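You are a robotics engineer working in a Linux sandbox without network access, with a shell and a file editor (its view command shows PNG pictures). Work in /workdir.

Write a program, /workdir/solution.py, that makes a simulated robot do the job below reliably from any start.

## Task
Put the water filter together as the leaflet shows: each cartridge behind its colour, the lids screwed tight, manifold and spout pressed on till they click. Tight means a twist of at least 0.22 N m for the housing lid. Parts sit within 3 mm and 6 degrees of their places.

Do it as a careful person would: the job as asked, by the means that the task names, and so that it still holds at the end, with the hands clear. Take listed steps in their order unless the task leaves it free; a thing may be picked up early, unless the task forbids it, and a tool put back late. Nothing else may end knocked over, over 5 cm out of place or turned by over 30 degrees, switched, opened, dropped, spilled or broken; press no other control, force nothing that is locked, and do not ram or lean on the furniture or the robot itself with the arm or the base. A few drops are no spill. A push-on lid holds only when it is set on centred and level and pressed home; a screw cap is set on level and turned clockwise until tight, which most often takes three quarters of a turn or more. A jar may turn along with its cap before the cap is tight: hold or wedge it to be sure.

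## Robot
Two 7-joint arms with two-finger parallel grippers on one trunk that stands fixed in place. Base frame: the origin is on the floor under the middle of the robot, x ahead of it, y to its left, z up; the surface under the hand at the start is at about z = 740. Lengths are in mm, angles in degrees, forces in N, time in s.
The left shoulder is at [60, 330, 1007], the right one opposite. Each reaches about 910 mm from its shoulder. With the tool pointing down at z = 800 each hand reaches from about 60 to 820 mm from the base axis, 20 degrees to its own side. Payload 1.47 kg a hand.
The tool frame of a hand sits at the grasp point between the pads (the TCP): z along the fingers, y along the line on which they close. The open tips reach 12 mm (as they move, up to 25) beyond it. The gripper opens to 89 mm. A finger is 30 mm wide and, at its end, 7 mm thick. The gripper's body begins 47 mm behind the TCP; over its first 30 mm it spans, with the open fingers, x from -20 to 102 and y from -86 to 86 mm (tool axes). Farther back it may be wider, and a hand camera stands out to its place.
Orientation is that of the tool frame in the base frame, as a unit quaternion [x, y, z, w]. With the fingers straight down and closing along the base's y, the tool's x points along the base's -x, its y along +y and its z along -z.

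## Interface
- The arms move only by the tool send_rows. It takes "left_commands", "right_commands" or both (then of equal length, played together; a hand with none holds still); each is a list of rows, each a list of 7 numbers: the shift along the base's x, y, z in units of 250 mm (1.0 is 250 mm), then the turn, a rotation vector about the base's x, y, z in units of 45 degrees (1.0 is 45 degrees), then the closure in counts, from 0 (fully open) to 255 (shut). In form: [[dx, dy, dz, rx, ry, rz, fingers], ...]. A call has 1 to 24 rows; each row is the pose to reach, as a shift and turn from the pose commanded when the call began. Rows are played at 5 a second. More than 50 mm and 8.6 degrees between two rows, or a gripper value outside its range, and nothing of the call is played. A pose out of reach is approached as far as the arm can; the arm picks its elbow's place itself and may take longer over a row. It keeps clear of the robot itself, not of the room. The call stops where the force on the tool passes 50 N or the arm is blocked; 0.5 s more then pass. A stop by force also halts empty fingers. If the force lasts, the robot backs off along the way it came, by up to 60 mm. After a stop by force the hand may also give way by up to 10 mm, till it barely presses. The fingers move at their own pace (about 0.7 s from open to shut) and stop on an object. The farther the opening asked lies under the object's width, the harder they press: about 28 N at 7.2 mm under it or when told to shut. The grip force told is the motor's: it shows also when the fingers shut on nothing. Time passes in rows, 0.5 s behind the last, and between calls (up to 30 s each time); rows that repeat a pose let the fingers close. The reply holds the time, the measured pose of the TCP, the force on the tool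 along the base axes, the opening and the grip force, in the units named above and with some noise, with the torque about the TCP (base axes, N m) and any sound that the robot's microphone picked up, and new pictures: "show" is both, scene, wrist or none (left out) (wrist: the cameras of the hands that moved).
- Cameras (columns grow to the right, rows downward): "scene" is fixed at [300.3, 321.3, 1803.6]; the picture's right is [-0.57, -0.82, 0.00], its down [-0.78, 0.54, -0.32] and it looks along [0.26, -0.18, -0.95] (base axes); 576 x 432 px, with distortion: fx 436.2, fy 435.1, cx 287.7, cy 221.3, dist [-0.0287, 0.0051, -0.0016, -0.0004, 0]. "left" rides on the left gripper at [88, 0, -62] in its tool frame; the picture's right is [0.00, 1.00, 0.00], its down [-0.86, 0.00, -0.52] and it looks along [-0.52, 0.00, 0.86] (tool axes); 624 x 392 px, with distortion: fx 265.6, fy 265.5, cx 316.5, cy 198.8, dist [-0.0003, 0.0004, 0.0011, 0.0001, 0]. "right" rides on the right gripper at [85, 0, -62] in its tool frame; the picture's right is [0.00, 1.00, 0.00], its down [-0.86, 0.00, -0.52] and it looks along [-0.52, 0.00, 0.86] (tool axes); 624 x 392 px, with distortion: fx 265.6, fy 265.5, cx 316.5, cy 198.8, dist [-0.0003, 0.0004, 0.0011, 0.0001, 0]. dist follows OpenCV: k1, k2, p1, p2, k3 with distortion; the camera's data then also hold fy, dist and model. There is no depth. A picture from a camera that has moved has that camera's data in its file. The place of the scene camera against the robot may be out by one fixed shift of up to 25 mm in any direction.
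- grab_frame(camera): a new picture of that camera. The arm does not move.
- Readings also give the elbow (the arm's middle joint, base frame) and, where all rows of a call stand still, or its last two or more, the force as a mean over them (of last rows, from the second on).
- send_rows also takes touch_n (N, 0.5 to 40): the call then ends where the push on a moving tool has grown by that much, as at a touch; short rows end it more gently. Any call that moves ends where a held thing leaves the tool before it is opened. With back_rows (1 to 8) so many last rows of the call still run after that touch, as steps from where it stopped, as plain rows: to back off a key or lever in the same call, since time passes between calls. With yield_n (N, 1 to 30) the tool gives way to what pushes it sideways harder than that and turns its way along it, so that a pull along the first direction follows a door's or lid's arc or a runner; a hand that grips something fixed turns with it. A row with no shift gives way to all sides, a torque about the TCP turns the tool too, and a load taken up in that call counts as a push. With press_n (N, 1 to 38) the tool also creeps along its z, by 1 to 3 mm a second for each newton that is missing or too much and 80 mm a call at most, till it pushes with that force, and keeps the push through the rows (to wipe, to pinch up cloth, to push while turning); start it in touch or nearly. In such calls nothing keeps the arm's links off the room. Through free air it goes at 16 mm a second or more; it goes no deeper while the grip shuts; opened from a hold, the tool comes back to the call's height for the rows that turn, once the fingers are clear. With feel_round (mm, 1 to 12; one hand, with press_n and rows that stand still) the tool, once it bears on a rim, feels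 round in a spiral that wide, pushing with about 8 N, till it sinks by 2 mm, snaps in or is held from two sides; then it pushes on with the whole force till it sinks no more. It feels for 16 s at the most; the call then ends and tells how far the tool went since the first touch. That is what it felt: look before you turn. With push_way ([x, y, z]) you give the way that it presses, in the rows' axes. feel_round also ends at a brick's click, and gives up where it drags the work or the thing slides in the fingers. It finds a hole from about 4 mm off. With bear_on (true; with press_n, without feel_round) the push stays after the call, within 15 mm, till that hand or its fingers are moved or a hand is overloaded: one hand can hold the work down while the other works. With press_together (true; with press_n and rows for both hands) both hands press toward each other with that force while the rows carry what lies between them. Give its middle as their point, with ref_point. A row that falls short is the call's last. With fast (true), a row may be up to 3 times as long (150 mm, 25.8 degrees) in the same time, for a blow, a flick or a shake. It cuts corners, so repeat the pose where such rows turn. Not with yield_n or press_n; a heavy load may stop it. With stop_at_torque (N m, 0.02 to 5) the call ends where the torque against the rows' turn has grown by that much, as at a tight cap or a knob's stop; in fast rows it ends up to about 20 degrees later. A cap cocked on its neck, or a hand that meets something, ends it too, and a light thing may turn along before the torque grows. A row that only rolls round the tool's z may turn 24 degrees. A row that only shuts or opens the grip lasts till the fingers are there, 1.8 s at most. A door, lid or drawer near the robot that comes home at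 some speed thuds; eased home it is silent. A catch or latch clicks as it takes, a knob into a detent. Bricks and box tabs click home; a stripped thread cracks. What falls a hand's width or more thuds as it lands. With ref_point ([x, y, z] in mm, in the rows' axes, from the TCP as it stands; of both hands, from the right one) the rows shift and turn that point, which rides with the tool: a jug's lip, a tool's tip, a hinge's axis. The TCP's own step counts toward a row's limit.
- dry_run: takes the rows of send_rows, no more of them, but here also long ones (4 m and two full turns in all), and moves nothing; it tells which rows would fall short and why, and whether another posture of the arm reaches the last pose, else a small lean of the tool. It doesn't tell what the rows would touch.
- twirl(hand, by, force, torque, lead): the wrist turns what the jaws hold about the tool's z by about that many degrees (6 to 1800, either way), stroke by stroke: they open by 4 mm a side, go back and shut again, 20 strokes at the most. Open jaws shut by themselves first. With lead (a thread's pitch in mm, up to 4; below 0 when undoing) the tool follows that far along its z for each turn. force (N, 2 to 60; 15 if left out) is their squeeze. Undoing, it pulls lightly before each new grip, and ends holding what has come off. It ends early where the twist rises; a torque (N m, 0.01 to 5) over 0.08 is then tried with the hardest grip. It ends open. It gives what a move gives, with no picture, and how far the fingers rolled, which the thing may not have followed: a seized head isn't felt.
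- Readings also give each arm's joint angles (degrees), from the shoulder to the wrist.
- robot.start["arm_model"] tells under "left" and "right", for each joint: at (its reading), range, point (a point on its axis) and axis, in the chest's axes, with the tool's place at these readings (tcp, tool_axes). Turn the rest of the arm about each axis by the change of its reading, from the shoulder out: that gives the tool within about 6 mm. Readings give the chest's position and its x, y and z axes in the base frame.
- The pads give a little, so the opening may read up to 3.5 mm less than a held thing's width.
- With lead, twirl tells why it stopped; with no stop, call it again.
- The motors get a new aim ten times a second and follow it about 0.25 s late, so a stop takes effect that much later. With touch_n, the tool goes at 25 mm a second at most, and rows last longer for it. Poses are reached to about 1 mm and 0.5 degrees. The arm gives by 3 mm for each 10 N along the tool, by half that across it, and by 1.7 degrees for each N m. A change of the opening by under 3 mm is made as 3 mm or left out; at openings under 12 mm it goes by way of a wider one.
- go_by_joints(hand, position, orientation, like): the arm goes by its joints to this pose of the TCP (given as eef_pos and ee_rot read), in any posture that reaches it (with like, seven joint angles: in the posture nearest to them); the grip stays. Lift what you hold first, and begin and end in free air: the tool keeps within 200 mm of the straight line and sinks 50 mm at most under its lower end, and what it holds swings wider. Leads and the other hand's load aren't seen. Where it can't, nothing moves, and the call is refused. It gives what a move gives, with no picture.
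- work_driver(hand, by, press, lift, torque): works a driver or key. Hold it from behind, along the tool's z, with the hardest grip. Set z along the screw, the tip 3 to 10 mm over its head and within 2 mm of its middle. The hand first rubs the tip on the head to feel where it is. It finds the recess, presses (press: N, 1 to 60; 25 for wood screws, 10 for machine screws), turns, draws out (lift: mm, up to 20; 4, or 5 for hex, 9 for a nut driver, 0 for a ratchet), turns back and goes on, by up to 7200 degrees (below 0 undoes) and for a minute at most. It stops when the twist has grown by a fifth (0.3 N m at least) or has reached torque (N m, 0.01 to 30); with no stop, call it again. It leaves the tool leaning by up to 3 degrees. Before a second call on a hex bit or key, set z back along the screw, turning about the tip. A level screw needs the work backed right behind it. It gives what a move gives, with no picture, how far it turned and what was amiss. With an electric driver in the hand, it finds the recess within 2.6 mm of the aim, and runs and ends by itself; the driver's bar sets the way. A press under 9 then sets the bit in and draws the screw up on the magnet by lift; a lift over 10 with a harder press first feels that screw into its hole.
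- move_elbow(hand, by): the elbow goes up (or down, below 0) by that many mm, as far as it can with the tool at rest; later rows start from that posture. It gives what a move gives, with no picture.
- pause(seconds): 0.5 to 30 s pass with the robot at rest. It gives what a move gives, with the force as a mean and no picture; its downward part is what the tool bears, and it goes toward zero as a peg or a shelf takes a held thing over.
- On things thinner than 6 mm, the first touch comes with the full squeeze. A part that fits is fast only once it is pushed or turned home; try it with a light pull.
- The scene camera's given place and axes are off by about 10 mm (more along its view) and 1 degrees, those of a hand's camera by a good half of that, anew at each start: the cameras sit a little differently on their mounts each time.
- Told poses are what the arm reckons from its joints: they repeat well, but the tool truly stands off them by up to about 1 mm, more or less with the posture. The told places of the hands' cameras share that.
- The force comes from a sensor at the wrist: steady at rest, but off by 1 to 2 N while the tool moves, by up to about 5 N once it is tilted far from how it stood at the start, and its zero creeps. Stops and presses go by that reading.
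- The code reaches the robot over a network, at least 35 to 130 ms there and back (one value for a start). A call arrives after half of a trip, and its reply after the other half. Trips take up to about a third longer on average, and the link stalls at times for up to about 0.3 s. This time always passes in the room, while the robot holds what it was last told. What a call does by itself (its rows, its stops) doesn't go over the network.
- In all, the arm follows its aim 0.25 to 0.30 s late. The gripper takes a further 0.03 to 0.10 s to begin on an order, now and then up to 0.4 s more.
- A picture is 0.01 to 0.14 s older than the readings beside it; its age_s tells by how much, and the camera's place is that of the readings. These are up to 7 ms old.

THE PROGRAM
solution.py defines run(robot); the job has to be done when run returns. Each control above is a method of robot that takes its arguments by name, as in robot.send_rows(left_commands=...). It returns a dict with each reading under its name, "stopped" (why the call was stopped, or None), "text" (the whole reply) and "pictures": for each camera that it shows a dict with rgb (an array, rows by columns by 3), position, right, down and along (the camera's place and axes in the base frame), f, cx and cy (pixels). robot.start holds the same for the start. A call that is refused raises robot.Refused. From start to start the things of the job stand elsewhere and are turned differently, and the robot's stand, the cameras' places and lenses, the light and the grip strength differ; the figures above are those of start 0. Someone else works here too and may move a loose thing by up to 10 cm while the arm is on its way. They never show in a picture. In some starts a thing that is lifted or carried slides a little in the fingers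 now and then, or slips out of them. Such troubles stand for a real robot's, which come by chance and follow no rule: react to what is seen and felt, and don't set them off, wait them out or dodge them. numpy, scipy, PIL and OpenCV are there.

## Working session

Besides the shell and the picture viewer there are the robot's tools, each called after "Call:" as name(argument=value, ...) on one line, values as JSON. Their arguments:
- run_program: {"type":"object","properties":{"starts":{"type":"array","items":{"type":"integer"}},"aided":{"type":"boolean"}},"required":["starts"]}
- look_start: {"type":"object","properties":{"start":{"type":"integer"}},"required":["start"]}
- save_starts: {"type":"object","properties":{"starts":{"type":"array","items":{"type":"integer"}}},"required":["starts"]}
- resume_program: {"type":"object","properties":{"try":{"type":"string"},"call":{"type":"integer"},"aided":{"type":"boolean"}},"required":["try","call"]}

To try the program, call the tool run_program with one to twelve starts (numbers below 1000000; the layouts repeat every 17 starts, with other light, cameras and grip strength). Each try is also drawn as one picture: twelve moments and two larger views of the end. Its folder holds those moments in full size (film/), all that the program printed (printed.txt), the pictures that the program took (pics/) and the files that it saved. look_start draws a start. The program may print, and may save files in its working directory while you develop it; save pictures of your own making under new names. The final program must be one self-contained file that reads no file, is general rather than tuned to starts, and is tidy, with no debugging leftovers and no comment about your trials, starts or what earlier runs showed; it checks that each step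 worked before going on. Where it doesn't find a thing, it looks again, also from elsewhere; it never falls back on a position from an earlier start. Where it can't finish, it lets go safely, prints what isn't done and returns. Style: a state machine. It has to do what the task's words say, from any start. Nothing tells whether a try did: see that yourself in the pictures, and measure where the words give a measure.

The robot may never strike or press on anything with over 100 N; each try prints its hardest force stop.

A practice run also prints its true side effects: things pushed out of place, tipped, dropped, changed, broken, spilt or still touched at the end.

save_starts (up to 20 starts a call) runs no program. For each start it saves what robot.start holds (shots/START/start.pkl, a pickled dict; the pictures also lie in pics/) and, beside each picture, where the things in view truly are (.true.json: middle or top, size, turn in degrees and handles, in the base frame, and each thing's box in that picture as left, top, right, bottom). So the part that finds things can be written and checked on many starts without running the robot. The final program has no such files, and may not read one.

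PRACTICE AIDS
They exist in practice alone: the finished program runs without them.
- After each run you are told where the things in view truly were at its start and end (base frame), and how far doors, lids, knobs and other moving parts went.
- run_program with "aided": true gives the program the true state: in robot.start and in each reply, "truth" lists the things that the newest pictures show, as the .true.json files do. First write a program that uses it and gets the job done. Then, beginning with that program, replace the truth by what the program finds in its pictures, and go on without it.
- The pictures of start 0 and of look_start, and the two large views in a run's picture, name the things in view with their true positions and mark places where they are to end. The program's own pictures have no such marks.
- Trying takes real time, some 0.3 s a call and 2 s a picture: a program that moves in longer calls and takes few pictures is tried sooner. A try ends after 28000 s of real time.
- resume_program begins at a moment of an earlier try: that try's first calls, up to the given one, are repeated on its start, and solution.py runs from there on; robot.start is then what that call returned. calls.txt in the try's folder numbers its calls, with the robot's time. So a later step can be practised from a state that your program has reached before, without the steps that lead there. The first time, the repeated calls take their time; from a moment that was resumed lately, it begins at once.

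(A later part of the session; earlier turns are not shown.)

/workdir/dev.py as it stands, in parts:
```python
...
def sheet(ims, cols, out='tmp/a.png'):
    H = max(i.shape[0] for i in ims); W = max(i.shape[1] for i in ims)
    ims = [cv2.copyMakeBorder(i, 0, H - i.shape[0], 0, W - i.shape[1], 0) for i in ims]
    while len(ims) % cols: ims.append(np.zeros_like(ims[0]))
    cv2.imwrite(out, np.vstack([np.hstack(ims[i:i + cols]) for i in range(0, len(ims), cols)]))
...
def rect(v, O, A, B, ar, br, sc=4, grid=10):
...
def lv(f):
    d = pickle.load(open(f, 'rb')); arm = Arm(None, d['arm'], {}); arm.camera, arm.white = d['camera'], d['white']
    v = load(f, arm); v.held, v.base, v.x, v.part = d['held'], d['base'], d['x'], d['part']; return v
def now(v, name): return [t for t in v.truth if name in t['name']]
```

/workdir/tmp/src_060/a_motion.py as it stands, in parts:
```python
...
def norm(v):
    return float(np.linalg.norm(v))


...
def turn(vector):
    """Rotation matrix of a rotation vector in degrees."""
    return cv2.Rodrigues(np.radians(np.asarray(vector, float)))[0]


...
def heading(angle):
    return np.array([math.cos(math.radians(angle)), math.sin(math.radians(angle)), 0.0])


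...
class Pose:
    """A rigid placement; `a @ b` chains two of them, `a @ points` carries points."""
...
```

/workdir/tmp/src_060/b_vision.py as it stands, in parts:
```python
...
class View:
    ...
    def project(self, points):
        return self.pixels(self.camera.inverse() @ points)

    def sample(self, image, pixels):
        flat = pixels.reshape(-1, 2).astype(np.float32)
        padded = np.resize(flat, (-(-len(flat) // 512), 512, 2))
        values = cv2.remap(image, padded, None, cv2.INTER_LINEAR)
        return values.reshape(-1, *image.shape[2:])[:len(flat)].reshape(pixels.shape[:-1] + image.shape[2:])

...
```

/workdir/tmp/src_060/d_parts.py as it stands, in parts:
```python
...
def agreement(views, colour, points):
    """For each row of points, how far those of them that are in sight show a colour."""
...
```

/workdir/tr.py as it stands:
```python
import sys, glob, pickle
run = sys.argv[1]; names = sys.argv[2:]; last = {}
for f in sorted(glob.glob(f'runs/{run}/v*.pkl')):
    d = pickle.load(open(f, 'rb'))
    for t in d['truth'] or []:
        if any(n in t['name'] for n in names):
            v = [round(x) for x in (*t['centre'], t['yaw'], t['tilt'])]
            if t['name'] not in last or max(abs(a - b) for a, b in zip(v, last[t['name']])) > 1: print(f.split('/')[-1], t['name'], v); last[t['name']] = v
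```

Call:
run_program(starts=[58,59,60,61,62,63,64,65,66,67,68,69], aided=true)

```text
start 58: the program ran to its end; ended at 493 s after 169 calls; force stops 0; side effects: none; picture: runs/061_start58/film.png
truly, at the start (base frame, mm): water filter base middle [576.0, 38.0, 817.0], turned -91.0 degrees; sediment cartridge middle [645.0, 360.0, 796.0], turned -90.0 degrees; sealing ring middle [434.0, 292.0, 752.0], turned 74.0 degrees; carbon cartridge middle [662.0, 253.0, 796.0], turned 45.0 degrees; sealing ring middle [477.0, 441.0, 754.0], turned 48.0 degrees; mineral cartridge middle [646.0, 413.0, 796.0], turned 18.0 degrees; sealing ring middle [724.0, 355.0, 757.0], turned -155.0 degrees; housing lid middle [513.0, -163.0, 772.0], turned -63.0 degrees; housing lid middle [510.0, -260.0, 772.0], turned -90.0 degrees; housing lid middle [510.0, -343.0, 772.0], turned -90.0 degrees; pipe manifold middle [600.0, -260.0, 767.0], turned -90.0 degrees; swivel spout middle [675.0, -256.0, 795.0], turned -180.0 degrees; filter lid tray middle [585.0, -260.0, 758.0], turned -90.0 degrees
truly, at the end (base frame, mm): water filter base middle [575.0, 38.0, 817.0], turned -91.0 degrees; sediment cartridge middle [645.0, 360.0, 796.0], turned -90.0 degrees; sealing ring middle [434.0, 292.0, 752.0], turned 74.0 degrees; carbon cartridge middle [662.0, 253.0, 796.0], turned 45.0 degrees; sealing ring middle [477.0, 441.0, 754.0], turned 48.0 degrees; mineral cartridge middle [646.0, 413.0, 796.0], turned 18.0 degrees; sealing ring middle [724.0, 355.0, 757.0], turned -155.0 degrees; housing lid middle [583.0, -27.0, 866.0], turned 176.0 degrees; housing lid middle [584.0, 58.0, 866.0], turned 119.0 degrees; housing lid middle [586.0, 143.0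, 866.0], turned 139.0 degrees; pipe manifold middle [475.0, 5.0, 752.0], turned -84.0 degrees; swivel spout middle [675.0, -256.0, 795.0], turned -180.0 degrees; cartridge tray middle [585.0, 360.0, 748.0], turned -90.0 degrees

start 59: the program ran to its end; ended at 529 s after 190 calls; force stops 0; side effects: wf manifold on the floor; wf manifold is still touched; picture: runs/061_start59/film.png
truly, at the start (base frame, mm): water filter base middle [631.0, 99.0, 817.0], turned -94.0 degrees; sediment cartridge middle [730.0, 445.0, 796.0], turned 35.0 degrees; sealing ring middle [845.0, 398.0, 751.0], turned 77.0 degrees; carbon cartridge middle [745.0, 327.0, 796.0], turned -90.0 degrees; sealing ring middle [829.0, 500.0, 754.0], turned -73.0 degrees; mineral cartridge middle [700.0, 640.0, 790.0], turned -36.0 degrees; sealing ring middle [717.0, 516.0, 754.0], turned 79.0 degrees; housing lid middle [588.0, -132.0, 772.0], turned -86.0 degrees; housing lid middle [594.0, -215.0, 772.0], turned -86.0 degrees; housing lid middle [599.0, -297.0, 772.0], turned -86.0 degrees; pipe manifold middle [683.0, -209.0, 767.0], turned -86.0 degrees; swivel spout middle [758.0, -200.0, 795.0], turned -176.0 degrees
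truly, at the end (base frame, mm): water filter base middle [629.0, 100.0, 817.0], turned -96.0 degrees; sediment cartridge middle [730.0, 445.0, 796.0], turned 35.0 degrees; sealing ring middle [845.0, 398.0, 751.0], turned 77.0 degrees; carbon cartridge middle [745.0, 327.0, 796.0], turned -90.0 degrees; sealing ring middle [829.0, 500.0, 754.0], turned -73.0 degrees; mineral cartridge middle [700.0, 640.0, 790.0], turned -36.0 degrees; sealing ring middle [717.0, 516.0, 754.0], turned 79.0 degrees; housing lid middle [648.0, 203.0, 866.0], turned 65.0 degrees; housing lid middle [639.0, 119.0, 866.0], turned -12.0 degrees; housing lid middle [631.0, 34.0, 866.0], turned 118.0 degrees; pipe manifold middle [229.0, 142.0, 61.0], turned -158.0 degrees; swivel spout middle [758.0, -200.0, 795.0], turned -176.0 degrees

start 60: the program ran to its end; ended at 496 s after 168 calls; force stops 0; side effects: none; picture: runs/061_start60/film.png
truly, at the start (base frame, mm): water filter base middle [435.0, 160.0, 817.0], turned -90.0 degrees; sediment cartridge middle [523.0, 465.0, 796.0], turned 18.0 degrees; sealing ring middle [457.0, 566.0, 758.0], turned 89.0 degrees; carbon cartridge middle [543.0, 377.0, 796.0], turned -89.0 degrees; sealing ring middle [363.0, 465.0, 755.0], turned 149.0 degrees; mineral cartridge middle [535.0, 549.0, 796.0], turned -72.0 degrees; sealing ring middle [361.0, 364.0, 756.0], turned 141.0 degrees; housing lid middle [404.0, -72.0, 772.0], turned -94.0 degrees; housing lid middle [398.0, -155.0, 772.0], turned -94.0 degrees; housing lid middle [392.0, -238.0, 772.0], turned -94.0 degrees; pipe manifold middle [488.0, -161.0, 767.0], turned -94.0 degrees; swivel spout middle [563.0, -162.0, 795.0], turned 176.0 degrees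; cartridge tray middle [482.0, 459.0, 748.0], turned -89.0 degrees; filter lid tray middle [473.0, -160.0, 758.0], turned -94.0 degrees; water filter leaflet middle [748.0, 163.0, 873.0], turned -94.0 degrees
truly, at the end (base frame, mm): water filter base middle [433.0, 160.0, 817.0], turned -92.0 degrees; sediment cartridge middle [523.0, 465.0, 796.0], turned 18.0 degrees; sealing ring middle [457.0, 566.0, 758.0], turned 89.0 degrees; carbon cartridge middle [543.0, 377.0, 796.0], turned -89.0 degrees; sealing ring middle [363.0, 465.0, 755.0], turned 149.0 degrees; mineral cartridge middle [535.0, 549.0, 796.0], turned -72.0 degrees; sealing ring middle [361.0, 364.0, 756.0], turned 141.0 degrees; housing lid middle [440.0, 95.0, 866.0], turned 84.0 degrees; housing lid middle [443.0, 180.0, 866.0], turned 125.0 degrees; housing lid middle [446.0, 265.0, 866.0], turned 135.0 degrees; pipe manifold middle [318.0, 211.0, 752.0], turned -78.0 degrees; swivel spout middle [563.0, -162.0, 795.0], turned 176.0 degrees; cartridge tray middle [482.0, 459.0, 748.0], turned -89.0 degrees

start 61: the program ran to its end; ended at 549 s after 184 calls; force stops 0; side effects: none; picture: runs/061_start61/film.png
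truly, at the start (base frame, mm): water filter base middle [476.0, 207.0, 817.0], turned -88.0 degrees; sediment cartridge middle [559.0, 484.0, 796.0], turned 111.0 degrees; sealing ring middle [558.0, 569.0, 748.0], turned 70.0 degrees; carbon cartridge middle [544.0, 412.0, 796.0], turned 139.0 degrees; sealing ring middle [391.0, 498.0, 754.0], turned -55.0 degrees; mineral cartridge middle [478.0, 735.0, 790.0], turned 116.0 degrees; sealing ring middle [629.0, 460.0, 754.0], turned 167.0 degrees; housing lid middle [410.0, -22.0, 772.0], turned -79.0 degrees; housing lid middle [390.0, -98.0, 772.0], turned -93.0 degrees; housing lid middle [386.0, -180.0, 772.0], turned -93.0 degrees; pipe manifold middle [480.0, -102.0, 767.0], turned -93.0 degrees; swivel spout middle [554.0, -102.0, 795.0], turned 177.0 degrees; filter lid tray middle [465.0, -101.0, 758.0], turned -93.0 degrees; cartridge tray middle [485.0, 510.0, 748.0], turned -90.0 degrees; water filter leaflet middle [747.0, 183.0, 873.0], turned -88.0 degrees
truly, at the end (base frame, mm): water filter base middle [476.0, 208.0, 817.0], turned -89.0 degrees; sediment cartridge middle [559.0, 484.0, 796.0], turned 111.0 degrees; sealing ring middle [558.0, 569.0, 748.0], turned 70.0 degrees; carbon cartridge middle [544.0, 412.0, 796.0], turned 139.0 degrees; sealing ring middle [391.0, 498.0, 754.0], turned -55.0 degrees; mineral cartridge middle [478.0, 735.0, 790.0], turned 116.0 degrees; sealing ring middle [629.0, 460.0, 754.0], turned 167.0 degrees; housing lid middle [482.0, 313.0, 866.0], turned 104.0 degrees; housing lid middle [486.0, 143.0, 866.0], turned 75.0 degrees; housing lid middle [484.0, 228.0, 866.0], turned 129.0 degrees; pipe manifold middle [356.0, 26.0, 765.0], turned -71.0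 degrees; swivel spout middle [554.0, -102.0, 795.0], turned 177.0 degrees; cartridge tray middle [485.0, 510.0, 748.0], turned -90.0 degrees

start 62: the program ran to its end; ended at 496 s after 171 calls; force stops 0; side effects: none; picture: runs/061_start62/film.png
truly, at the start (base frame, mm): water filter base middle [496.0, 101.0, 817.0], turned -97.0 degrees; sediment cartridge middle [580.0, 440.0, 796.0], turned -62.0 degrees; sealing ring middle [633.0, 223.0, 742.0], turned 26.0 degrees; carbon cartridge middle [600.0, 351.0, 796.0], turned -46.0 degrees; sealing ring middle [421.0, 437.0, 755.0], turned 91.0 degrees; mineral cartridge middle [466.0, 612.0, 790.0], turned -116.0 degrees; sealing ring middle [679.0, 538.0, 752.0], turned -128.0 degrees; housing lid middle [451.0, -131.0, 772.0], turned -90.0 degrees; housing lid middle [450.0, -214.0, 772.0], turned -90.0 degrees; housing lid middle [450.0, -297.0, 772.0], turned -90.0 degrees; pipe manifold middle [540.0, -214.0, 767.0], turned -90.0 degrees; swivel spout middle [615.0, -210.0, 795.0], turned -180.0 degrees; cartridge tray middle [535.0, 410.0, 748.0], turned -90.0 degrees; filter lid tray middle [525.0, -214.0, 758.0], turned -90.0 degrees
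truly, at the end (base frame, mm): water filter base middle [491.0, 99.0, 817.0], turned -100.0 degrees; sediment cartridge middle [580.0, 440.0, 796.0], turned -62.0 degrees; sealing ring middle [633.0, 223.0, 742.0], turned 26.0 degrees; carbon cartridge middle [600.0, 351.0, 796.0], turned -46.0 degrees; sealing ring middle [421.0, 437.0, 755.0], turned 91.0 degrees; mineral cartridge middle [466.0, 612.0, 790.0], turned -116.0 degrees; sealing ring middle [679.0, 538.0, 752.0], turned -128.0 degrees; housing lid middle [490.0, 33.0, 866.0], turned 90.0 degrees; housing lid middle [504.0, 117.0, 866.0], turned 120.0 degrees; housing lid middle [518.0, 201.0, 866.0], turned 120.0 degrees; pipe manifold middle [527.0, -157.0, 767.0], turned -97.0 degrees; swivel spout middle [615.0, -210.0, 795.0], turned -180.0 degrees; cartridge tray middle [535.0, 410.0, 748.0], turned -90.0 degrees

start 63: the program ran to its end; ended at 514 s after 177 calls; force stops 0; side effects: none; picture: runs/061_start63/film.png
truly, at the start (base frame, mm): water filter base middle [561.0, 95.0, 817.0], turned -90.0 degrees; sediment cartridge middle [630.0, 441.0, 796.0], turned -7.0 degrees; sealing ring middle [730.0, 393.0, 742.0], turned 75.0 degrees; carbon cartridge middle [616.0, 312.0, 796.0], turned -92.0 degrees; sealing ring middle [428.0, 201.0, 742.0], turned -173.0 degrees; mineral cartridge middle [766.0, 473.0, 790.0], turned -174.0 degrees; sealing ring middle [456.0, 393.0, 753.0], turned -74.0 degrees; housing lid middle [526.0, -127.0, 772.0], turned -108.0 degrees; housing lid middle [521.0, -224.0, 772.0], turned 94.0 degrees; housing lid middle [520.0, -304.0, 772.0], turned 94.0 degrees; pipe manifold middle [592.0, -216.0, 767.0], turned -90.0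 degrees; swivel spout middle [667.0, -211.0, 795.0], turned -179.0 degrees; cartridge tray middle [560.0, 397.0, 748.0], turned -92.0 degrees; filter lid tray middle [577.0, -216.0, 758.0], turned -90.0 degrees
truly, at the end (base frame, mm): water filter base middle [560.0, 94.0, 817.0], turned -92.0 degrees; sealing ring middle [423.0, 202.0, 743.0], turned -172.0 degrees; sealing ring middle [456.0, 393.0, 753.0], turned -74.0 degrees; housing lid middle [572.0, 199.0, 866.0], turned 100.0 degrees; housing lid middle [568.0, 29.0, 866.0], turned -68.0 degrees; housing lid middle [570.0, 114.0, 866.0], turned -37.0 degrees; pipe manifold middle [437.0, 99.0, 755.0], turned -102.0 degrees; swivel spout middle [667.0, -211.0, 795.0], turned -179.0 degrees; cartridge tray middle [560.0, 397.0, 748.0], turned -92.0 degrees

start 64: the program ran to its end; ended at 496 s after 171 calls; force stops 0; side effects: none; picture: runs/061_start64/film.png
truly, at the start (base frame, mm): water filter base middle [591.0, 56.0, 817.0], turned -87.0 degrees; sediment cartridge middle [679.0, 361.0, 796.0], turned -93.0 degrees; sealing ring middle [606.0, 533.0, 742.0], turned -12.0 degrees; carbon cartridge middle [695.0, 277.0, 796.0], turned -90.0 degrees; sealing ring middle [804.0, 370.0, 742.0], turned 51.0 degrees; mineral cartridge middle [691.0, 471.0, 796.0], turned -98.0 degrees; sealing ring middle [712.0, 52.0, 742.0], turned 103.0 degrees; housing lid middle [533.0, -184.0, 772.0], turned -84.0 degrees; housing lid middle [542.0, -266.0, 772.0], turned -84.0 degrees; housing lid middle [550.0, -349.0, 772.0], turned -84.0 degrees; pipe manifold middle [631.0, -257.0, 767.0], turned -84.0 degrees; swivel spout middle [705.0, -246.0, 795.0], turned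 -174.0 degrees; cartridge tray middle [635.0, 360.0, 748.0], turned -90.0 degrees; filter lid tray middle [616.0, -259.0, 758.0], turned -84.0 degrees
truly, at the end (base frame, mm): water filter base middle [588.0, 55.0, 817.0], turned -89.0 degrees; sediment cartridge middle [679.0, 361.0, 796.0], turned -93.0 degrees; sealing ring middle [606.0, 533.0, 742.0], turned -12.0 degrees; carbon cartridge middle [695.0, 277.0, 796.0], turned -90.0 degrees; sealing ring middle [804.0, 370.0, 742.0], turned 51.0 degrees; mineral cartridge middle [691.0, 471.0, 796.0], turned -98.0 degrees; sealing ring middle [712.0, 52.0, 742.0], turned 103.0 degrees; housing lid middle [596.0, 160.0, 866.0], turned 66.0 degrees; housing lid middle [597.0, 75.0, 866.0], turned 126.0 degrees; housing lid middle [598.0, -10.0, 866.0], turned 127.0 degrees; pipe manifold middle [489.0, 30.0, 752.0], turned -86.0 degrees; swivel spout middle [705.0, -246.0, 795.0], turned -174.0 degrees

start 65: the program ran to its end; ended at 492 s after 175 calls; force stops 0; side effects: none; picture: runs/061_start65/film.png
truly, at the start (base frame, mm): water filter base middle [526.0, 10.0, 817.0], turned -88.0 degrees; sediment cartridge middle [577.0, 308.0, 796.0], turned 31.0 degrees; sealing ring middle [390.0, 373.0, 754.0], turned 84.0 degrees; carbon cartridge middle [595.0, 227.0, 796.0], turned -90.0 degrees; sealing ring middle [469.0, 356.0, 755.0], turned -157.0 degrees; mineral cartridge middle [526.0, 527.0, 790.0], turned -96.0 degrees; sealing ring middle [390.0, 134.0, 742.0], turned 137.0 degrees; housing lid middle [450.0, -222.0, 772.0], turned -95.0 degrees; housing lid middle [443.0, -305.0, 772.0], turned -95.0 degrees; housing lid middle [450.0, -392.0, 772.0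], turned 81.0 degrees; pipe manifold middle [533.0, -312.0, 767.0], turned -95.0 degrees; swivel spout middle [608.0, -314.0, 795.0], turned 176.0 degrees; filter lid tray middle [518.0, -311.0, 758.0], turned -95.0 degrees; cartridge tray middle [535.0, 310.0, 748.0], turned -90.0 degrees; water filter leaflet middle [811.0, -20.0, 873.0], turned -95.0 degrees
truly, at the end (base frame, mm): water filter base middle [526.0, 10.0, 817.0], turned -90.0 degrees; sediment cartridge middle [577.0, 308.0, 796.0], turned 31.0 degrees; sealing ring middle [390.0, 373.0, 754.0], turned 84.0 degrees; carbon cartridge middle [595.0, 227.0, 796.0], turned -90.0 degrees; sealing ring middle [469.0, 356.0, 755.0], turned -157.0 degrees; mineral cartridge middle [526.0, 527.0, 790.0], turned -96.0 degrees; sealing ring middle [390.0, 134.0, 742.0], turned 137.0 degrees; housing lid middle [536.0, -55.0, 866.0], turned 96.0 degrees; housing lid middle [535.0, 115.0, 866.0], turned 136.0 degrees; housing lid middle [535.0, 30.0, 866.0], turned -49.0 degrees; pipe manifold middle [524.0, -275.0, 767.0], turned -93.0 degrees; swivel spout middle [608.0, -314.0, 795.0], turned 176.0 degrees; filter lid tray middle [518.0, -311.0, 758.0], turned -95.0 degrees; cartridge tray middle [535.0, 310.0, 748.0], turned -90.0 degrees

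start 66: the program ran to its end; ended at 545 s after 187 calls; force stops 0; side effects: none; picture: runs/061_start66/film.png
truly, at the start (base frame, mm): water filter base middle [561.0, 197.0, 817.0], turned -93.0 degrees; sediment cartridge middle [627.0, 541.0, 796.0], turned -81.0 degrees; sealing ring middle [512.0, 658.0, 753.0], turned 134.0 degrees; carbon cartridge middle [629.0, 443.0, 796.0], turned 92.0 degrees; sealing ring middle [499.0, 500.0, 755.0], turned 13.0 degrees; mineral cartridge middle [645.0, 593.0, 796.0], turned -90.0 degrees; sealing ring middle [432.0, 353.0, 742.0], turned 158.0 degrees; housing lid middle [536.0, -13.0, 772.0], turned 121.0 degrees; housing lid middle [510.0, -110.0, 772.0], turned -90.0 degrees; housing lid middle [534.0, -198.0, 772.0], turned 127.0 degrees; pipe manifold middle [600.0, -110.0, 767.0], turned -90.0 degrees; swivel spout middle [675.0, -106.0, 795.0], turned -180.0 degrees; cartridge tray middle [585.0, 510.0, 748.0], turned -90.0 degrees; filter lid tray middle [585.0, -110.0, 758.0], turned -90.0 degrees
truly, at the end (base frame, mm): water filter base middle [560.0, 197.0, 817.0], turned -95.0 degrees; sediment cartridge middle [627.0, 541.0, 796.0], turned -81.0 degrees; sealing ring middle [512.0, 658.0, 753.0], turned 134.0 degrees; carbon cartridge middle [629.0, 443.0, 796.0], turned 92.0 degrees; sealing ring middle [499.0, 500.0, 755.0], turned 13.0 degrees; mineral cartridge middle [645.0, 593.0, 796.0], turned -90.0 degrees; sealing ring middle [432.0, 353.0, 742.0], turned 158.0 degrees; housing lid middle [578.0, 301.0, 866.0], turned -61.0 degrees; housing lid middle [571.0, 216.0, 866.0], turned 126.0 degrees; housing lid middle [564.0, 132.0, 866.0], turned -37.0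 degrees; pipe manifold middle [590.0, 8.0, 764.0], turned -148.0 degrees; swivel spout middle [675.0, -106.0, 795.0], turned -180.0 degrees; cartridge tray middle [585.0, 510.0, 748.0], turned -90.0 degrees

start 67: the program ran to its end; ended at 498 s after 168 calls; force stops 0; side effects: none; picture: runs/061_start67/film.png
truly, at the start (base frame, mm): water filter base middle [497.0, 112.0, 817.0], turned -90.0 degrees; sediment cartridge middle [595.0, 410.0, 796.0], turned -90.0 degrees; sealing ring middle [490.0, 571.0, 751.0], turned -61.0 degrees; carbon cartridge middle [614.0, 305.0, 796.0], turned 123.0 degrees; sealing ring middle [444.0, 413.0, 754.0], turned -129.0 degrees; mineral cartridge middle [614.0, 461.0, 796.0], turned -96.0 degrees; sealing ring middle [623.0, 180.0, 742.0], turned 117.0 degrees; housing lid middle [455.0, -105.0, 772.0], turned -92.0 degrees; housing lid middle [453.0, -188.0, 772.0], turned -92.0 degrees; housing lid middle [451.0, -271.0, 772.0], turned -92.0 degrees; pipe manifold middle [543.0, -191.0, 767.0], turned -92.0 degrees; swivel spout middle [618.0, -189.0, 795.0], turned 179.0 degrees; filter lid tray middle [528.0, -190.0, 758.0], turned -92.0 degrees; cartridge tray middle [535.0, 410.0, 748.0], turned -90.0 degrees
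truly, at the end (base frame, mm): water filter base middle [493.0, 111.0, 817.0], turned -91.0 degrees; sediment cartridge middle [595.0, 410.0, 796.0], turned -90.0 degrees; sealing ring middle [490.0, 571.0, 751.0], turned -61.0 degrees; carbon cartridge middle [614.0, 305.0, 796.0], turned 123.0 degrees; sealing ring middle [444.0, 413.0, 754.0], turned -129.0 degrees; mineral cartridge middle [614.0, 461.0, 796.0], turned -96.0 degrees; sealing ring middle [623.0, 180.0, 742.0], turned 117.0 degrees; housing lid middle [501.0, 46.0, 866.0], turned 87.0 degrees; housing lid middle [502.0, 131.0, 866.0], turned 128.0 degrees; housing lid middle [504.0, 216.0, 866.0], turned 128.0 degrees; pipe manifold middle [443.0, 146.0, 782.0], turned -91.0 degrees; swivel spout middle [618.0, -189.0, 795.0], turned 179.0 degrees; cartridge tray middle [535.0, 410.0, 748.0], turned -90.0 degrees

start 68: the program ran to its end; ended at 520 s after 173 calls; force stops 0; side effects: wf manifold on the floor; picture: runs/061_start68/film.png
truly, at the start (base frame, mm): water filter base middle [575.0, 155.0, 817.0], turned -92.0 degrees; sediment cartridge middle [714.0, 459.0, 796.0], turned 179.0 degrees; sealing ring middle [535.0, 516.0, 753.0], turned -47.0 degrees; carbon cartridge middle [695.0, 377.0, 796.0], turned -90.0 degrees; sealing ring middle [491.0, 352.0, 754.0], turned 102.0 degrees; mineral cartridge middle [698.0, 625.0, 790.0], turned -11.0 degrees; sealing ring middle [600.0, 359.0, 753.0], turned -48.0 degrees; housing lid middle [560.0, -77.0, 772.0], turned -90.0 degrees; housing lid middle [560.0, -160.0, 772.0], turned -90.0 degrees; housing lid middle [560.0, -243.0, 772.0], turned -90.0 degrees; pipe manifold middle [650.0, -160.0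, 767.0], turned -90.0 degrees; swivel spout middle [725.0, -156.0, 795.0], turned -180.0 degrees; filter lid tray middle [635.0, -160.0, 758.0], turned -90.0 degrees; cartridge tray middle [635.0, 460.0, 748.0], turned -90.0 degrees
truly, at the end (base frame, mm): water filter base middle [575.0, 155.0, 817.0], turned -94.0 degrees; sediment cartridge middle [714.0, 459.0, 796.0], turned 179.0 degrees; sealing ring middle [535.0, 516.0, 753.0], turned -47.0 degrees; carbon cartridge middle [695.0, 377.0, 796.0], turned -90.0 degrees; sealing ring middle [491.0, 352.0, 754.0], turned 102.0 degrees; mineral cartridge middle [698.0, 625.0, 790.0], turned -11.0 degrees; sealing ring middle [600.0, 359.0, 753.0], turned -48.0 degrees; housing lid middle [591.0, 259.0, 866.0], turned 67.0 degrees; housing lid middle [585.0, 174.0, 866.0], turned 56.0 degrees; housing lid middle [579.0, 89.0, 866.0], turned 118.0 degrees; pipe manifold middle [304.0, 232.0, 15.0], turned 42.0 degrees; swivel spout middle [725.0, -156.0, 795.0], turned -180.0 degrees; cartridge tray middle [635.0, 460.0, 748.0], turned -90.0 degrees

start 69: the program ran to its end; ended at 485 s after 171 calls; force stops 0; side effects: none; picture: runs/061_start69/film.png
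truly, at the start (base frame, mm): water filter base middle [570.0, -1.0, 817.0], turned -82.0 degrees; sediment cartridge middle [645.0, 310.0, 796.0], turned -90.0 degrees; sealing ring middle [442.0, 142.0, 742.0], turned 10.0 degrees; carbon cartridge middle [645.0, 227.0, 796.0], turned -90.0 degrees; sealing ring middle [714.0, 402.0, 758.0], turned -147.0 degrees; mineral cartridge middle [645.0, 393.0, 796.0], turned -90.0 degrees; sealing ring middle [617.0, 479.0, 742.0], turned 15.0 degrees; housing lid middle [483.0, -229.0, 772.0], turned -88.0 degrees; housing lid middle [486.0, -312.0, 772.0], turned -88.0 degrees; housing lid middle [489.0, -395.0, 772.0], turned -88.0 degrees; pipe manifold middle [576.0, -308.0, 767.0], turned -88.0 degrees; swivel spout middle [650.0, -302.0, 795.0], turned -178.0 degrees; filter lid tray middle [561.0, -309.0, 758.0], turned -88.0 degrees
truly, at the end (base frame, mm): water filter base middle [566.0, -2.0, 817.0], turned -86.0 degrees; sediment cartridge middle [645.0, 310.0, 796.0], turned -90.0 degrees; sealing ring middle [442.0, 142.0, 742.0], turned 10.0 degrees; carbon cartridge middle [645.0, 227.0, 796.0], turned -90.0 degrees; sealing ring middle [714.0, 402.0, 758.0], turned -147.0 degrees; mineral cartridge middle [645.0, 393.0, 796.0], turned -90.0 degrees; sealing ring middle [617.0, 479.0, 742.0], turned 15.0 degrees; housing lid middle [574.0, 18.0, 866.0], turned 106.0 degrees; housing lid middle [568.0, 103.0, 866.0], turned 146.0 degrees; housing lid middle [580.0, -67.0, 866.0], turned 126.0 degrees; pipe manifold middle [518.0, -112.0, 787.0], turned -88.0 degrees; swivel spout middle [650.0, -302.0, 795.0], turned -178.0 degrees; filter lid tray middle [561.0, -309.0, 758.0], turned -88.0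 degrees
```

```bash
cd /workdir && for s in $(seq 58 69); do echo "$s $(grep DROPPED runs/061_start$s/log.txt) | $(grep 'loose' runs/061_start$s/log.txt | cut -c1-90) | $(python tr.py 061_start$s manifold | tail -1)"; done; cat > t18.py <<'E'
from dev import *
ims=[]
for r in ('061_start58','061_start60','061_start61','061_start63','061_start64','061_start66','061_start67','061_start69','060_start51'):
    best=None
    for f in sorted(glob.glob(f'runs/{r}/v*seek_manifold.pkl'))[-4:]:
        v=lv(f); t=now(v,'manifold')
        if not t: continue
        c=np.array(t[0]['centre'],float); at=v.project(c); s=norm(at-[312,130])
        if best is None or s<best[0]: best=(s,v,at)
    if best:
        _,v,at=best; im=np.ascontiguousarray(np.clip(v.raw[::-1,::-1,::-1]*1.2,0,255).astype(np.uint8)); cv2.putText(im,r,(5,15),0,.5,(0,255,255)); ims.append(im)
sheet(ims,3)
E
python t18.py
```

```text
58    DROPPED at [507.6  23.6 889.9] 17 25 |    loose [] | v0161_seek_manifold.pkl pipe manifold [475, 5, 752, -84, 90]
59    DROPPED at [566.1  90.  924.4] 17 26 |    loose [] | v0182_seek_manifold.pkl pipe manifold [228, 141, 61, -158, 90]
60    DROPPED at [347.8 197.6 912.9] 22 25 |    loose [] | v0160_seek_manifold.pkl pipe manifold [318, 211, 752, -78, 90]
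61    DROPPED at [436.6  55.4 941. ] 9 25 |    loose [([356.0, 25.0, 746.0], 0, 'err [ 0.2 -0.8  2. ] tilt 0.0/2')] | v0176_seek_manifold.pkl pipe manifold [356, 26, 765, -71, 2]
62    DROPPED at [ 512.9 -136.4  924.9] 5 27 |    loose [([527.0, -158.0, 746.0], 0, 'err [-0.3 -1.4  0. ] tilt 0.0/0')] | v0163_seek_manifold.pkl pipe manifold [527, -157, 767, -97, 0]
63    DROPPED at [493.3  78.2 890.7] 16 24 |    loose [] | v0169_seek_manifold.pkl pipe manifold [437, 99, 755, -102, 83]
64    DROPPED at [522.2  36.4 890.5] 17 24 |    loose [([629.0, -214.0, 746.0], 0, 'err [ 139.6 -243.7   15. ] tilt 0.0/90')] | v0163_seek_manifold.pkl pipe manifold [489, 30, 752, -86, 90]
65    DROPPED at [ 511.1 -230.8  938.8] 6 25 |    loose [([524.0, -276.0, 746.0], 0, 'err [ 0.2 -0.6  0. ] tilt 0.0/0')] | v0167_seek_manifold.pkl pipe manifold [524, -275, 767, -93, 0]
66    DROPPED at [552.6  23.6 940.4] 8 24 |    loose [] | v0179_seek_manifold.pkl pipe manifold [590, 8, 764, -148, 177]
67    DROPPED at [408.3 147.8 937. ] 22 24 |    loose [] | v0160_seek_manifold.pkl pipe manifold [443, 146, 782, -91, 90]
68    DROPPED at [512.2 143.4 923.7] 18 27 |    loose [] | v0165_seek_manifold.pkl pipe manifold [304, 232, 15, 42, 177]
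69    DROPPED at [509.  -76.1 925.8] 12 23 |    loose [([521.0, -109.0, 768.0], 11, 'err [ 1.1 -1.   1.4] tilt 10.8/10')] | v0163_seek_manifold.pkl pipe manifold [518, -112, 787, -88, 10]
```

View /workdir/tmp/a.png

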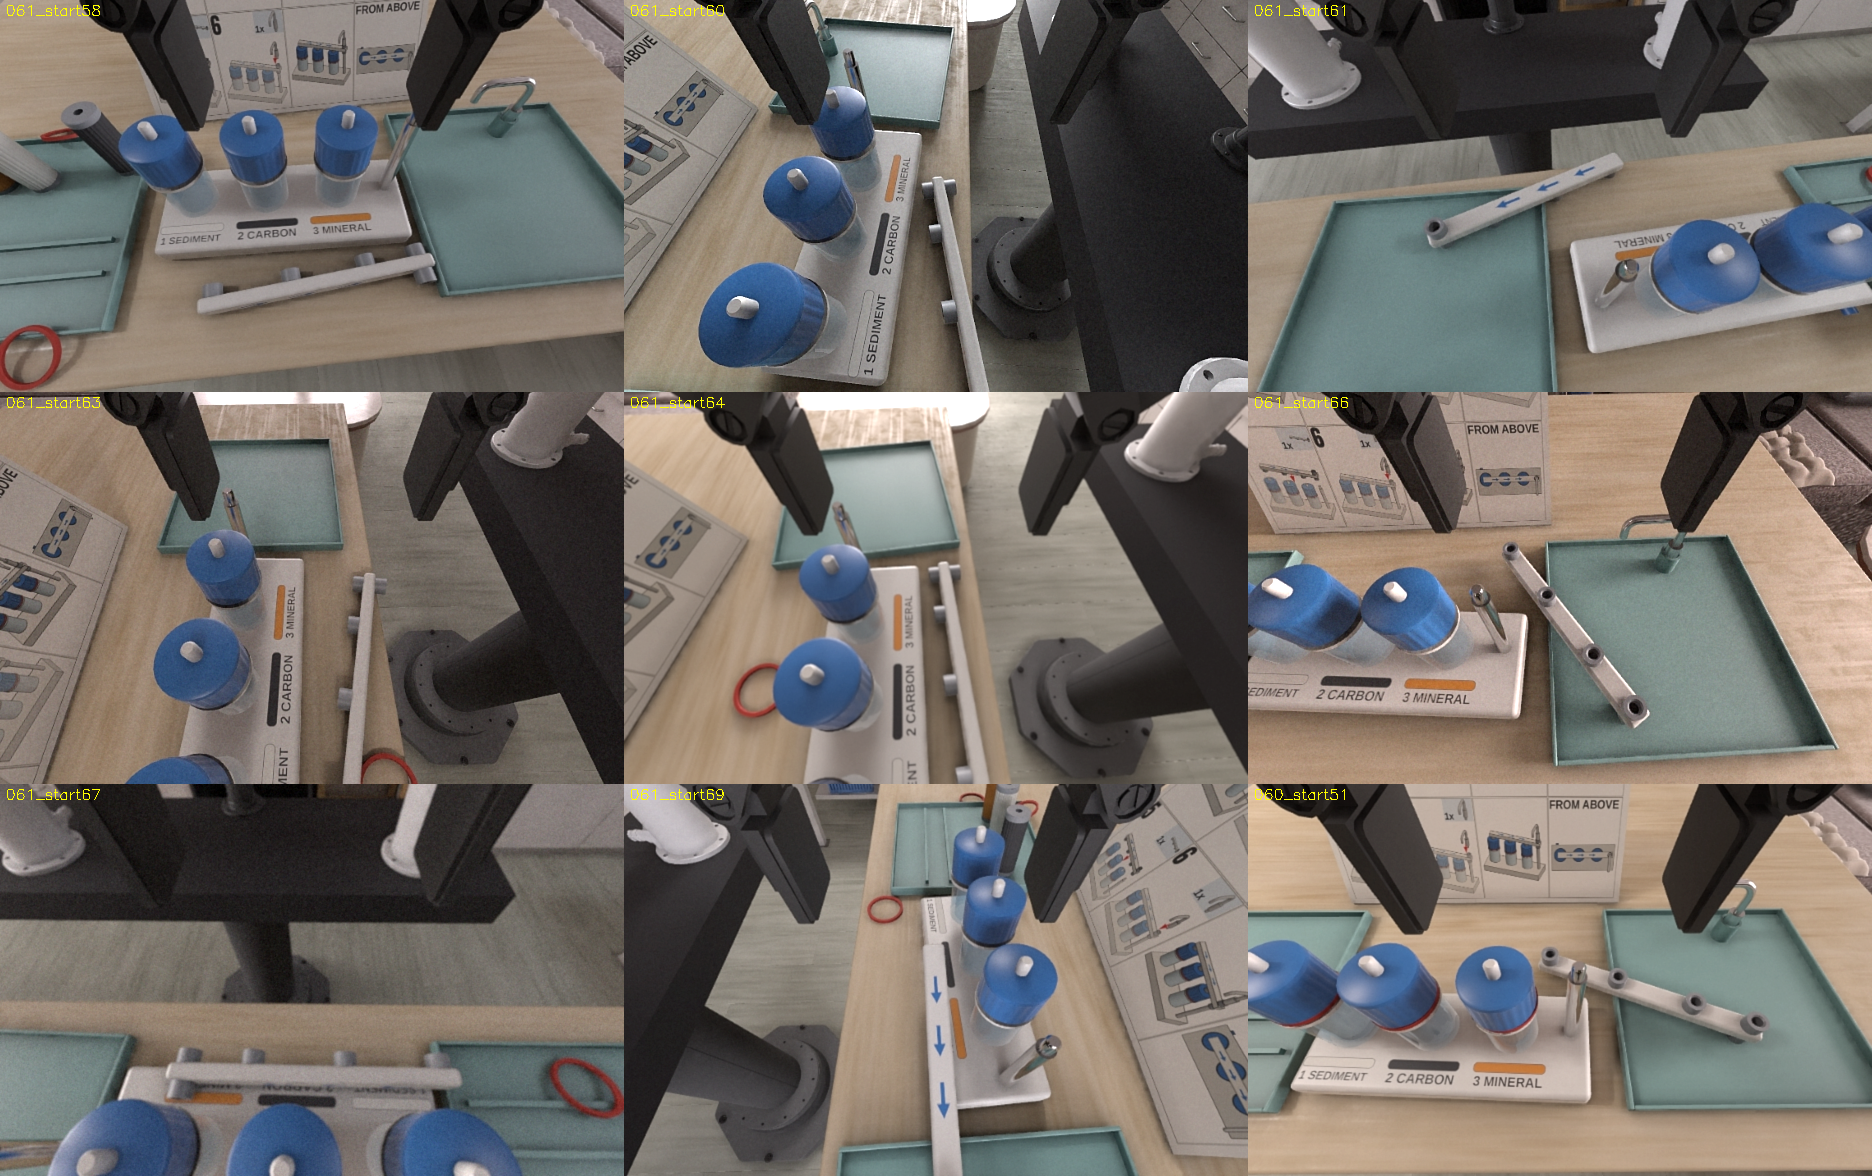

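```bash
cd /workdir && cat > t18.py <<'E'
from dev import *
ims=[]
for r,face in (('061_start58',90),('061_start66',180),('061_start67',90)):
  for f in sorted(glob.glob(f'runs/{r}/v*seek_manifold.pkl'))[-4:]:
    v=lv(f); t=now(v,'manifold')
    if not t: continue
    t=t[0]; c=np.array(t['centre'],float); h=heading(t['yaw'])
    if len(ims)==0: print(t)
    ims.append(rect(v,c,h,np.cross(Z,h),(-140,140),(-30,30),sc=3))
sheet(ims,2)
E
python t18.py
```

```text
{'name': 'pipe manifold', 'centre': [475.0, 5.0, 752.0], 'size': [256.0, 24.0, 42.0], 'yaw': -84.0, 'tilt': 90, 'foot_top_z': [740.0, 764.0]}
```

View /workdir/tmp/a.png

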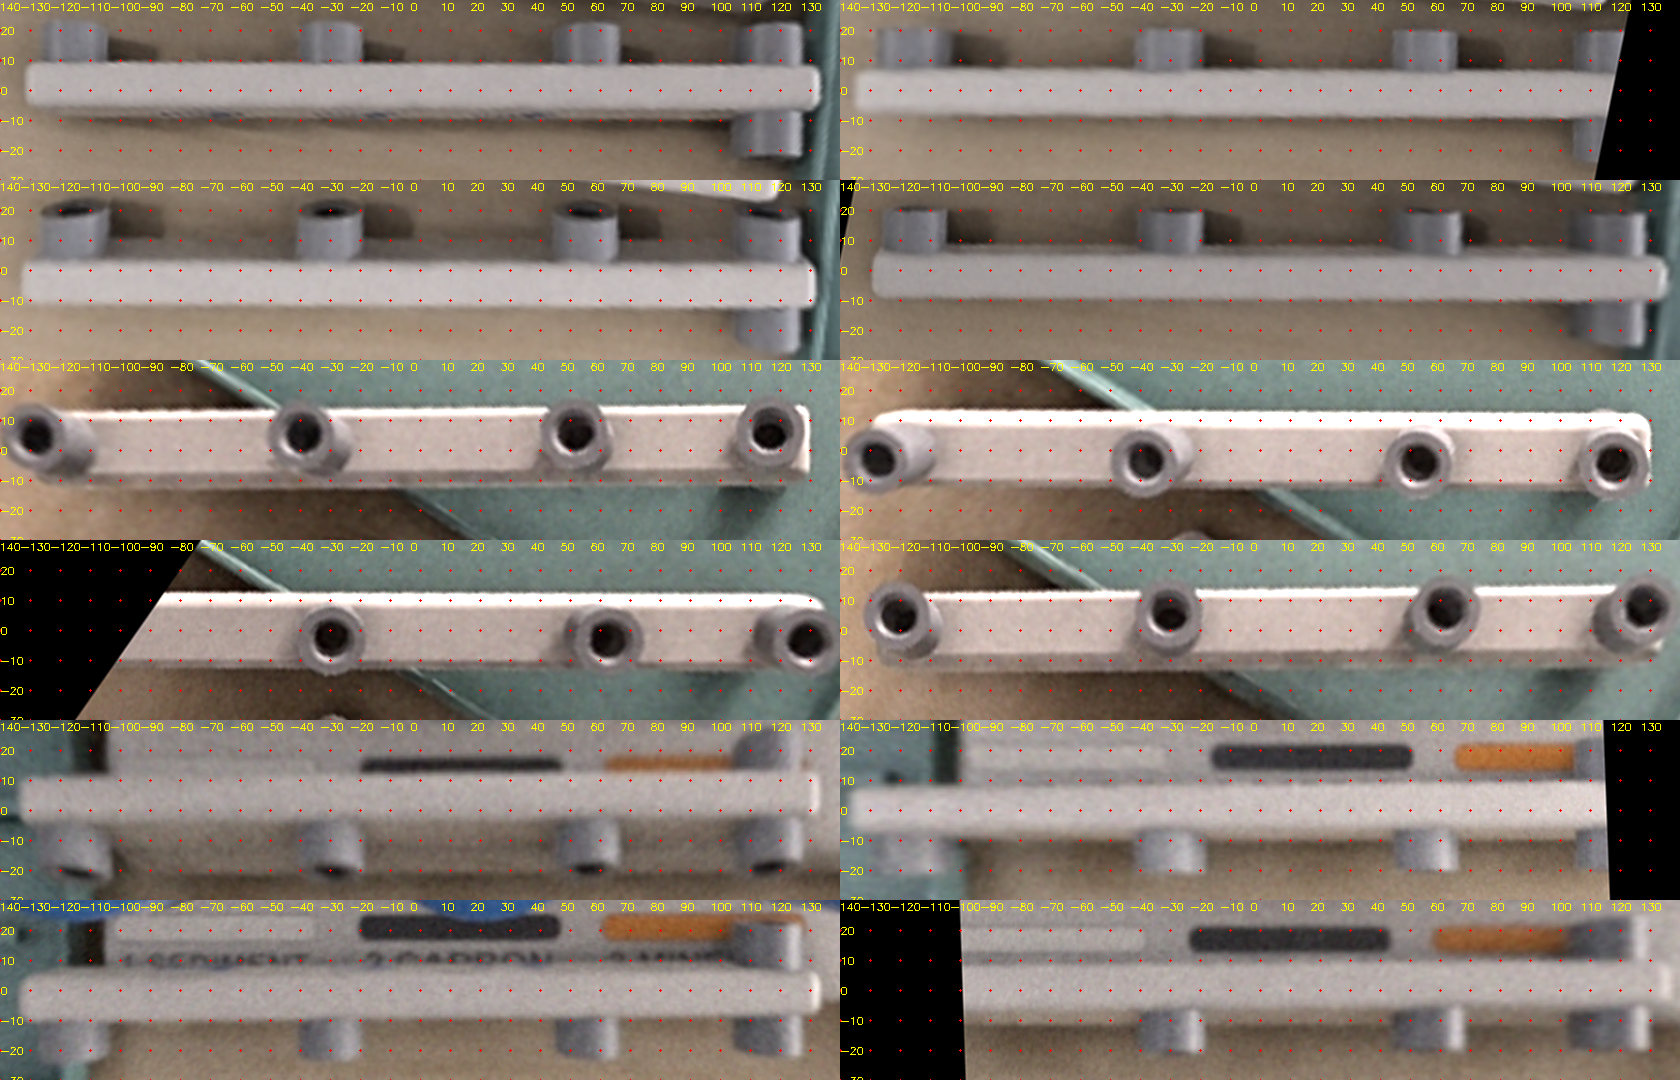

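```bash
cd /workdir && cat > t18.py <<'E'
from dev import *
CASES={'061_start58':90,'061_start60':90,'061_start63':90,'061_start64':90,'061_start66':180,'061_start67':90,'060_start51':180}
def views(r): return [lv(f) for f in sorted(glob.glob(f'runs/{r}/v*seek_manifold.pkl'))[-4:]]
def truepose(r,vs):
    t=[now(v,'manifold') for v in vs]; t=[x for x in t if x][-1][0]
    opts=[Pose(t['centre'],turn(Z*t['yaw'])@turn(X*roll))@Pose(-21*Z) for roll in ((90,-90) if CASES[r]==90 else (180,))]
    S=[(x,0,7) for x in (-115,-30,55,115)]
    return min(opts,key=lambda p:np.mean([np.mean((lambda c:c[:,0]/(c[:,2]+1))(v.sample(v.rgb,v.project(p@S)))) for v in vs]))
if __name__=='__main__':
  for r in CASES:
    vs=views(r); p=truepose(r,vs); print(r,p.p.round())
    for name,pts in (('sock',[(x,0,7) for x in (-115,-30,55,115)]),('body',[(x,0,21) for x in (-80,-60,0,20,85)]),('gap',[(x,0,3) for x in (-80,-60,0,20,85)])):
        out=[]
        for v in vs:
            at=v.project(p@pts); ok=v.sample(v.clear,at)>.5; rgb=v.sample(v.rgb,at)[ok]/v.arm.white+.02
            if ok.any(): out.append(np.median(np.c_[rgb[:,1],np.log(rgb[:,0]/rgb[:,1]),np.log(rgb[:,2]/rgb[:,1])],0).round(2))
        print('  ',name,*out,[round(agreement(vs,c,(p@pts)[None])[0],2) for c in ('white','black','bluish')])
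E
python t18.py
```

```text
061_start58 [496.   7. 752.]
   sock [ 0.74 -0.03  0.05] [ 0.79 -0.03  0.06] [ 0.84 -0.03  0.05] [ 0.65 -0.02  0.05] [np.float32(1.0), np.float32(0.1), np.float32(0.0)]
   body [1.12 0.   0.  ] [ 1.11 -0.    0.  ] [ 1.17 -0.   -0.  ] [1.02 0.   0.  ] [np.float32(1.0), np.float32(0.0), np.float32(0.0)]
   gap [ 0.62  0.08 -0.13] [ 0.63  0.07 -0.13] [ 0.67  0.09 -0.14] [ 0.57  0.09 -0.13] [np.float32(0.0), np.float32(0.32), np.float32(0.0)]
061_start60 [339. 215. 752.]
   sock [ 0.7  -0.03  0.06] [ 0.87 -0.03  0.06] [ 0.74 -0.03  0.06] [0.43 0.01 0.05] [np.float32(0.86), np.float32(0.41), np.float32(0.0)]
   body [ 1.12 -0.    0.  ] [ 1.06 -0.01  0.  ] [0.95 0.   0.  ] [ 1.05  0.   -0.  ] [np.float32(1.0), np.float32(0.0), np.float32(0.0)]
   gap [ 0.48  0.1  -0.15] [ 0.46  0.09 -0.16] [ 0.36  0.11 -0.17] [ 0.42  0.09 -0.15] [np.float32(0.0), np.float32(0.28), np.float32(0.0)]
061_start63 [458.  95. 755.]
   sock [ 0.71 -0.02  0.05] [ 0.71 -0.04  0.05] [ 0.71 -0.02  0.04] [ 0.62 -0.03  0.04] [np.float32(1.0), np.float32(0.16), np.float32(0.0)]
   body [ 1.08 -0.    0.  ] [ 1.05  0.01 -0.  ] [1.08 0.   0.  ] [0.99 0.   0.01] [np.float32(1.0), np.float32(0.0), np.float32(0.0)]
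   gap [ 0.7   0.08 -0.14] [ 0.62  0.1  -0.14] [ 0.5   0.11 -0.15] [ 0.6   0.09 -0.15] [np.float32(0.0), np.float32(0.22), np.float32(0.0)]
061_start64 [510.  31. 752.]
   sock [ 0.72 -0.03  0.06] [ 0.88 -0.04  0.06] [ 0.72 -0.03  0.06] [ 0.61 -0.03  0.05] [np.float32(1.0), np.float32(0.32), np.float32(0.0)]
   body [ 1.11 -0.01  0.01] [ 1.12 -0.01  0.01] [ 1.03 -0.01  0.01] [ 1.09 -0.01  0.01] [np.float32(1.0), np.float32(0.0), np.float32(0.0)]
   gap [ 0.55  0.09 -0.14] [ 0.57  0.09 -0.13] [ 0.45  0.1  -0.14] [ 0.52  0.09 -0.14] [np.float32(0.0), np.float32(0.47), np.float32(0.0)]
061_start66 [590.   8. 785.]
   sock [ 0.1   0.11 -0.02] [ 0.14  0.15 -0.05] [0.1  0.18 0.04] [ 0.1   0.13 -0.05] [np.float32(0.06), np.float32(0.59), np.float32(0.0)]
   body [1.02 0.   0.02] [1.06 0.   0.01] [ 0.95 -0.    0.01] [1.08 0.   0.01] [np.float32(1.0), np.float32(0.0), np.float32(0.0)]
   gap [ 1.03 -0.   -0.  ] [ 1.09 -0.    0.01] [0.96 0.   0.01] [1.09 0.01 0.01] [np.float32(1.0), np.float32(0.0), np.float32(0.0)]
061_start67 [422. 146. 782.]
   sock [ 0.72 -0.03  0.05] [ 0.91 -0.04  0.04] [ 0.69 -0.04  0.06] [ 0.63 -0.03  0.07] [np.float32(1.0), np.float32(0.3), np.float32(0.0)]
   body [ 0.94 -0.    0.01] [ 1.15 -0.    0.01] [ 1.01 -0.    0.01] [1.06 0.   0.01] [np.float32(1.0), np.float32(0.0), np.float32(0.0)]
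   gap [ 0.62  0.07 -0.07] [ 0.66  0.08 -0.18] [ 0.71  0.08 -0.13] [ 0.56  0.11 -0.17] [np.float32(0.03), np.float32(0.23), np.float32(0.0)]
060_start51 [622. -53. 785.]
   sock [ 0.4  -0.01  0.04] [ 0.15  0.06 -0.  ] [ 0.49 -0.02  0.05] [ 0.38 -0.01  0.04] [np.float32(0.43), np.float32(0.76), np.float32(0.0)]
   body [0.97 0.   0.  ] [ 0.97  0.01 -0.  ] [0.98 0.   0.  ] [1.04 0.   0.  ] [np.float32(1.0), np.float32(0.03), np.float32(0.0)]
   gap [ 1.01  0.   -0.  ] [ 0.97  0.01 -0.  ] [0.97 0.01 0.  ] [1.04 0.   0.  ] [np.float32(1.0), np.float32(0.0), np.float32(0.0)]
```

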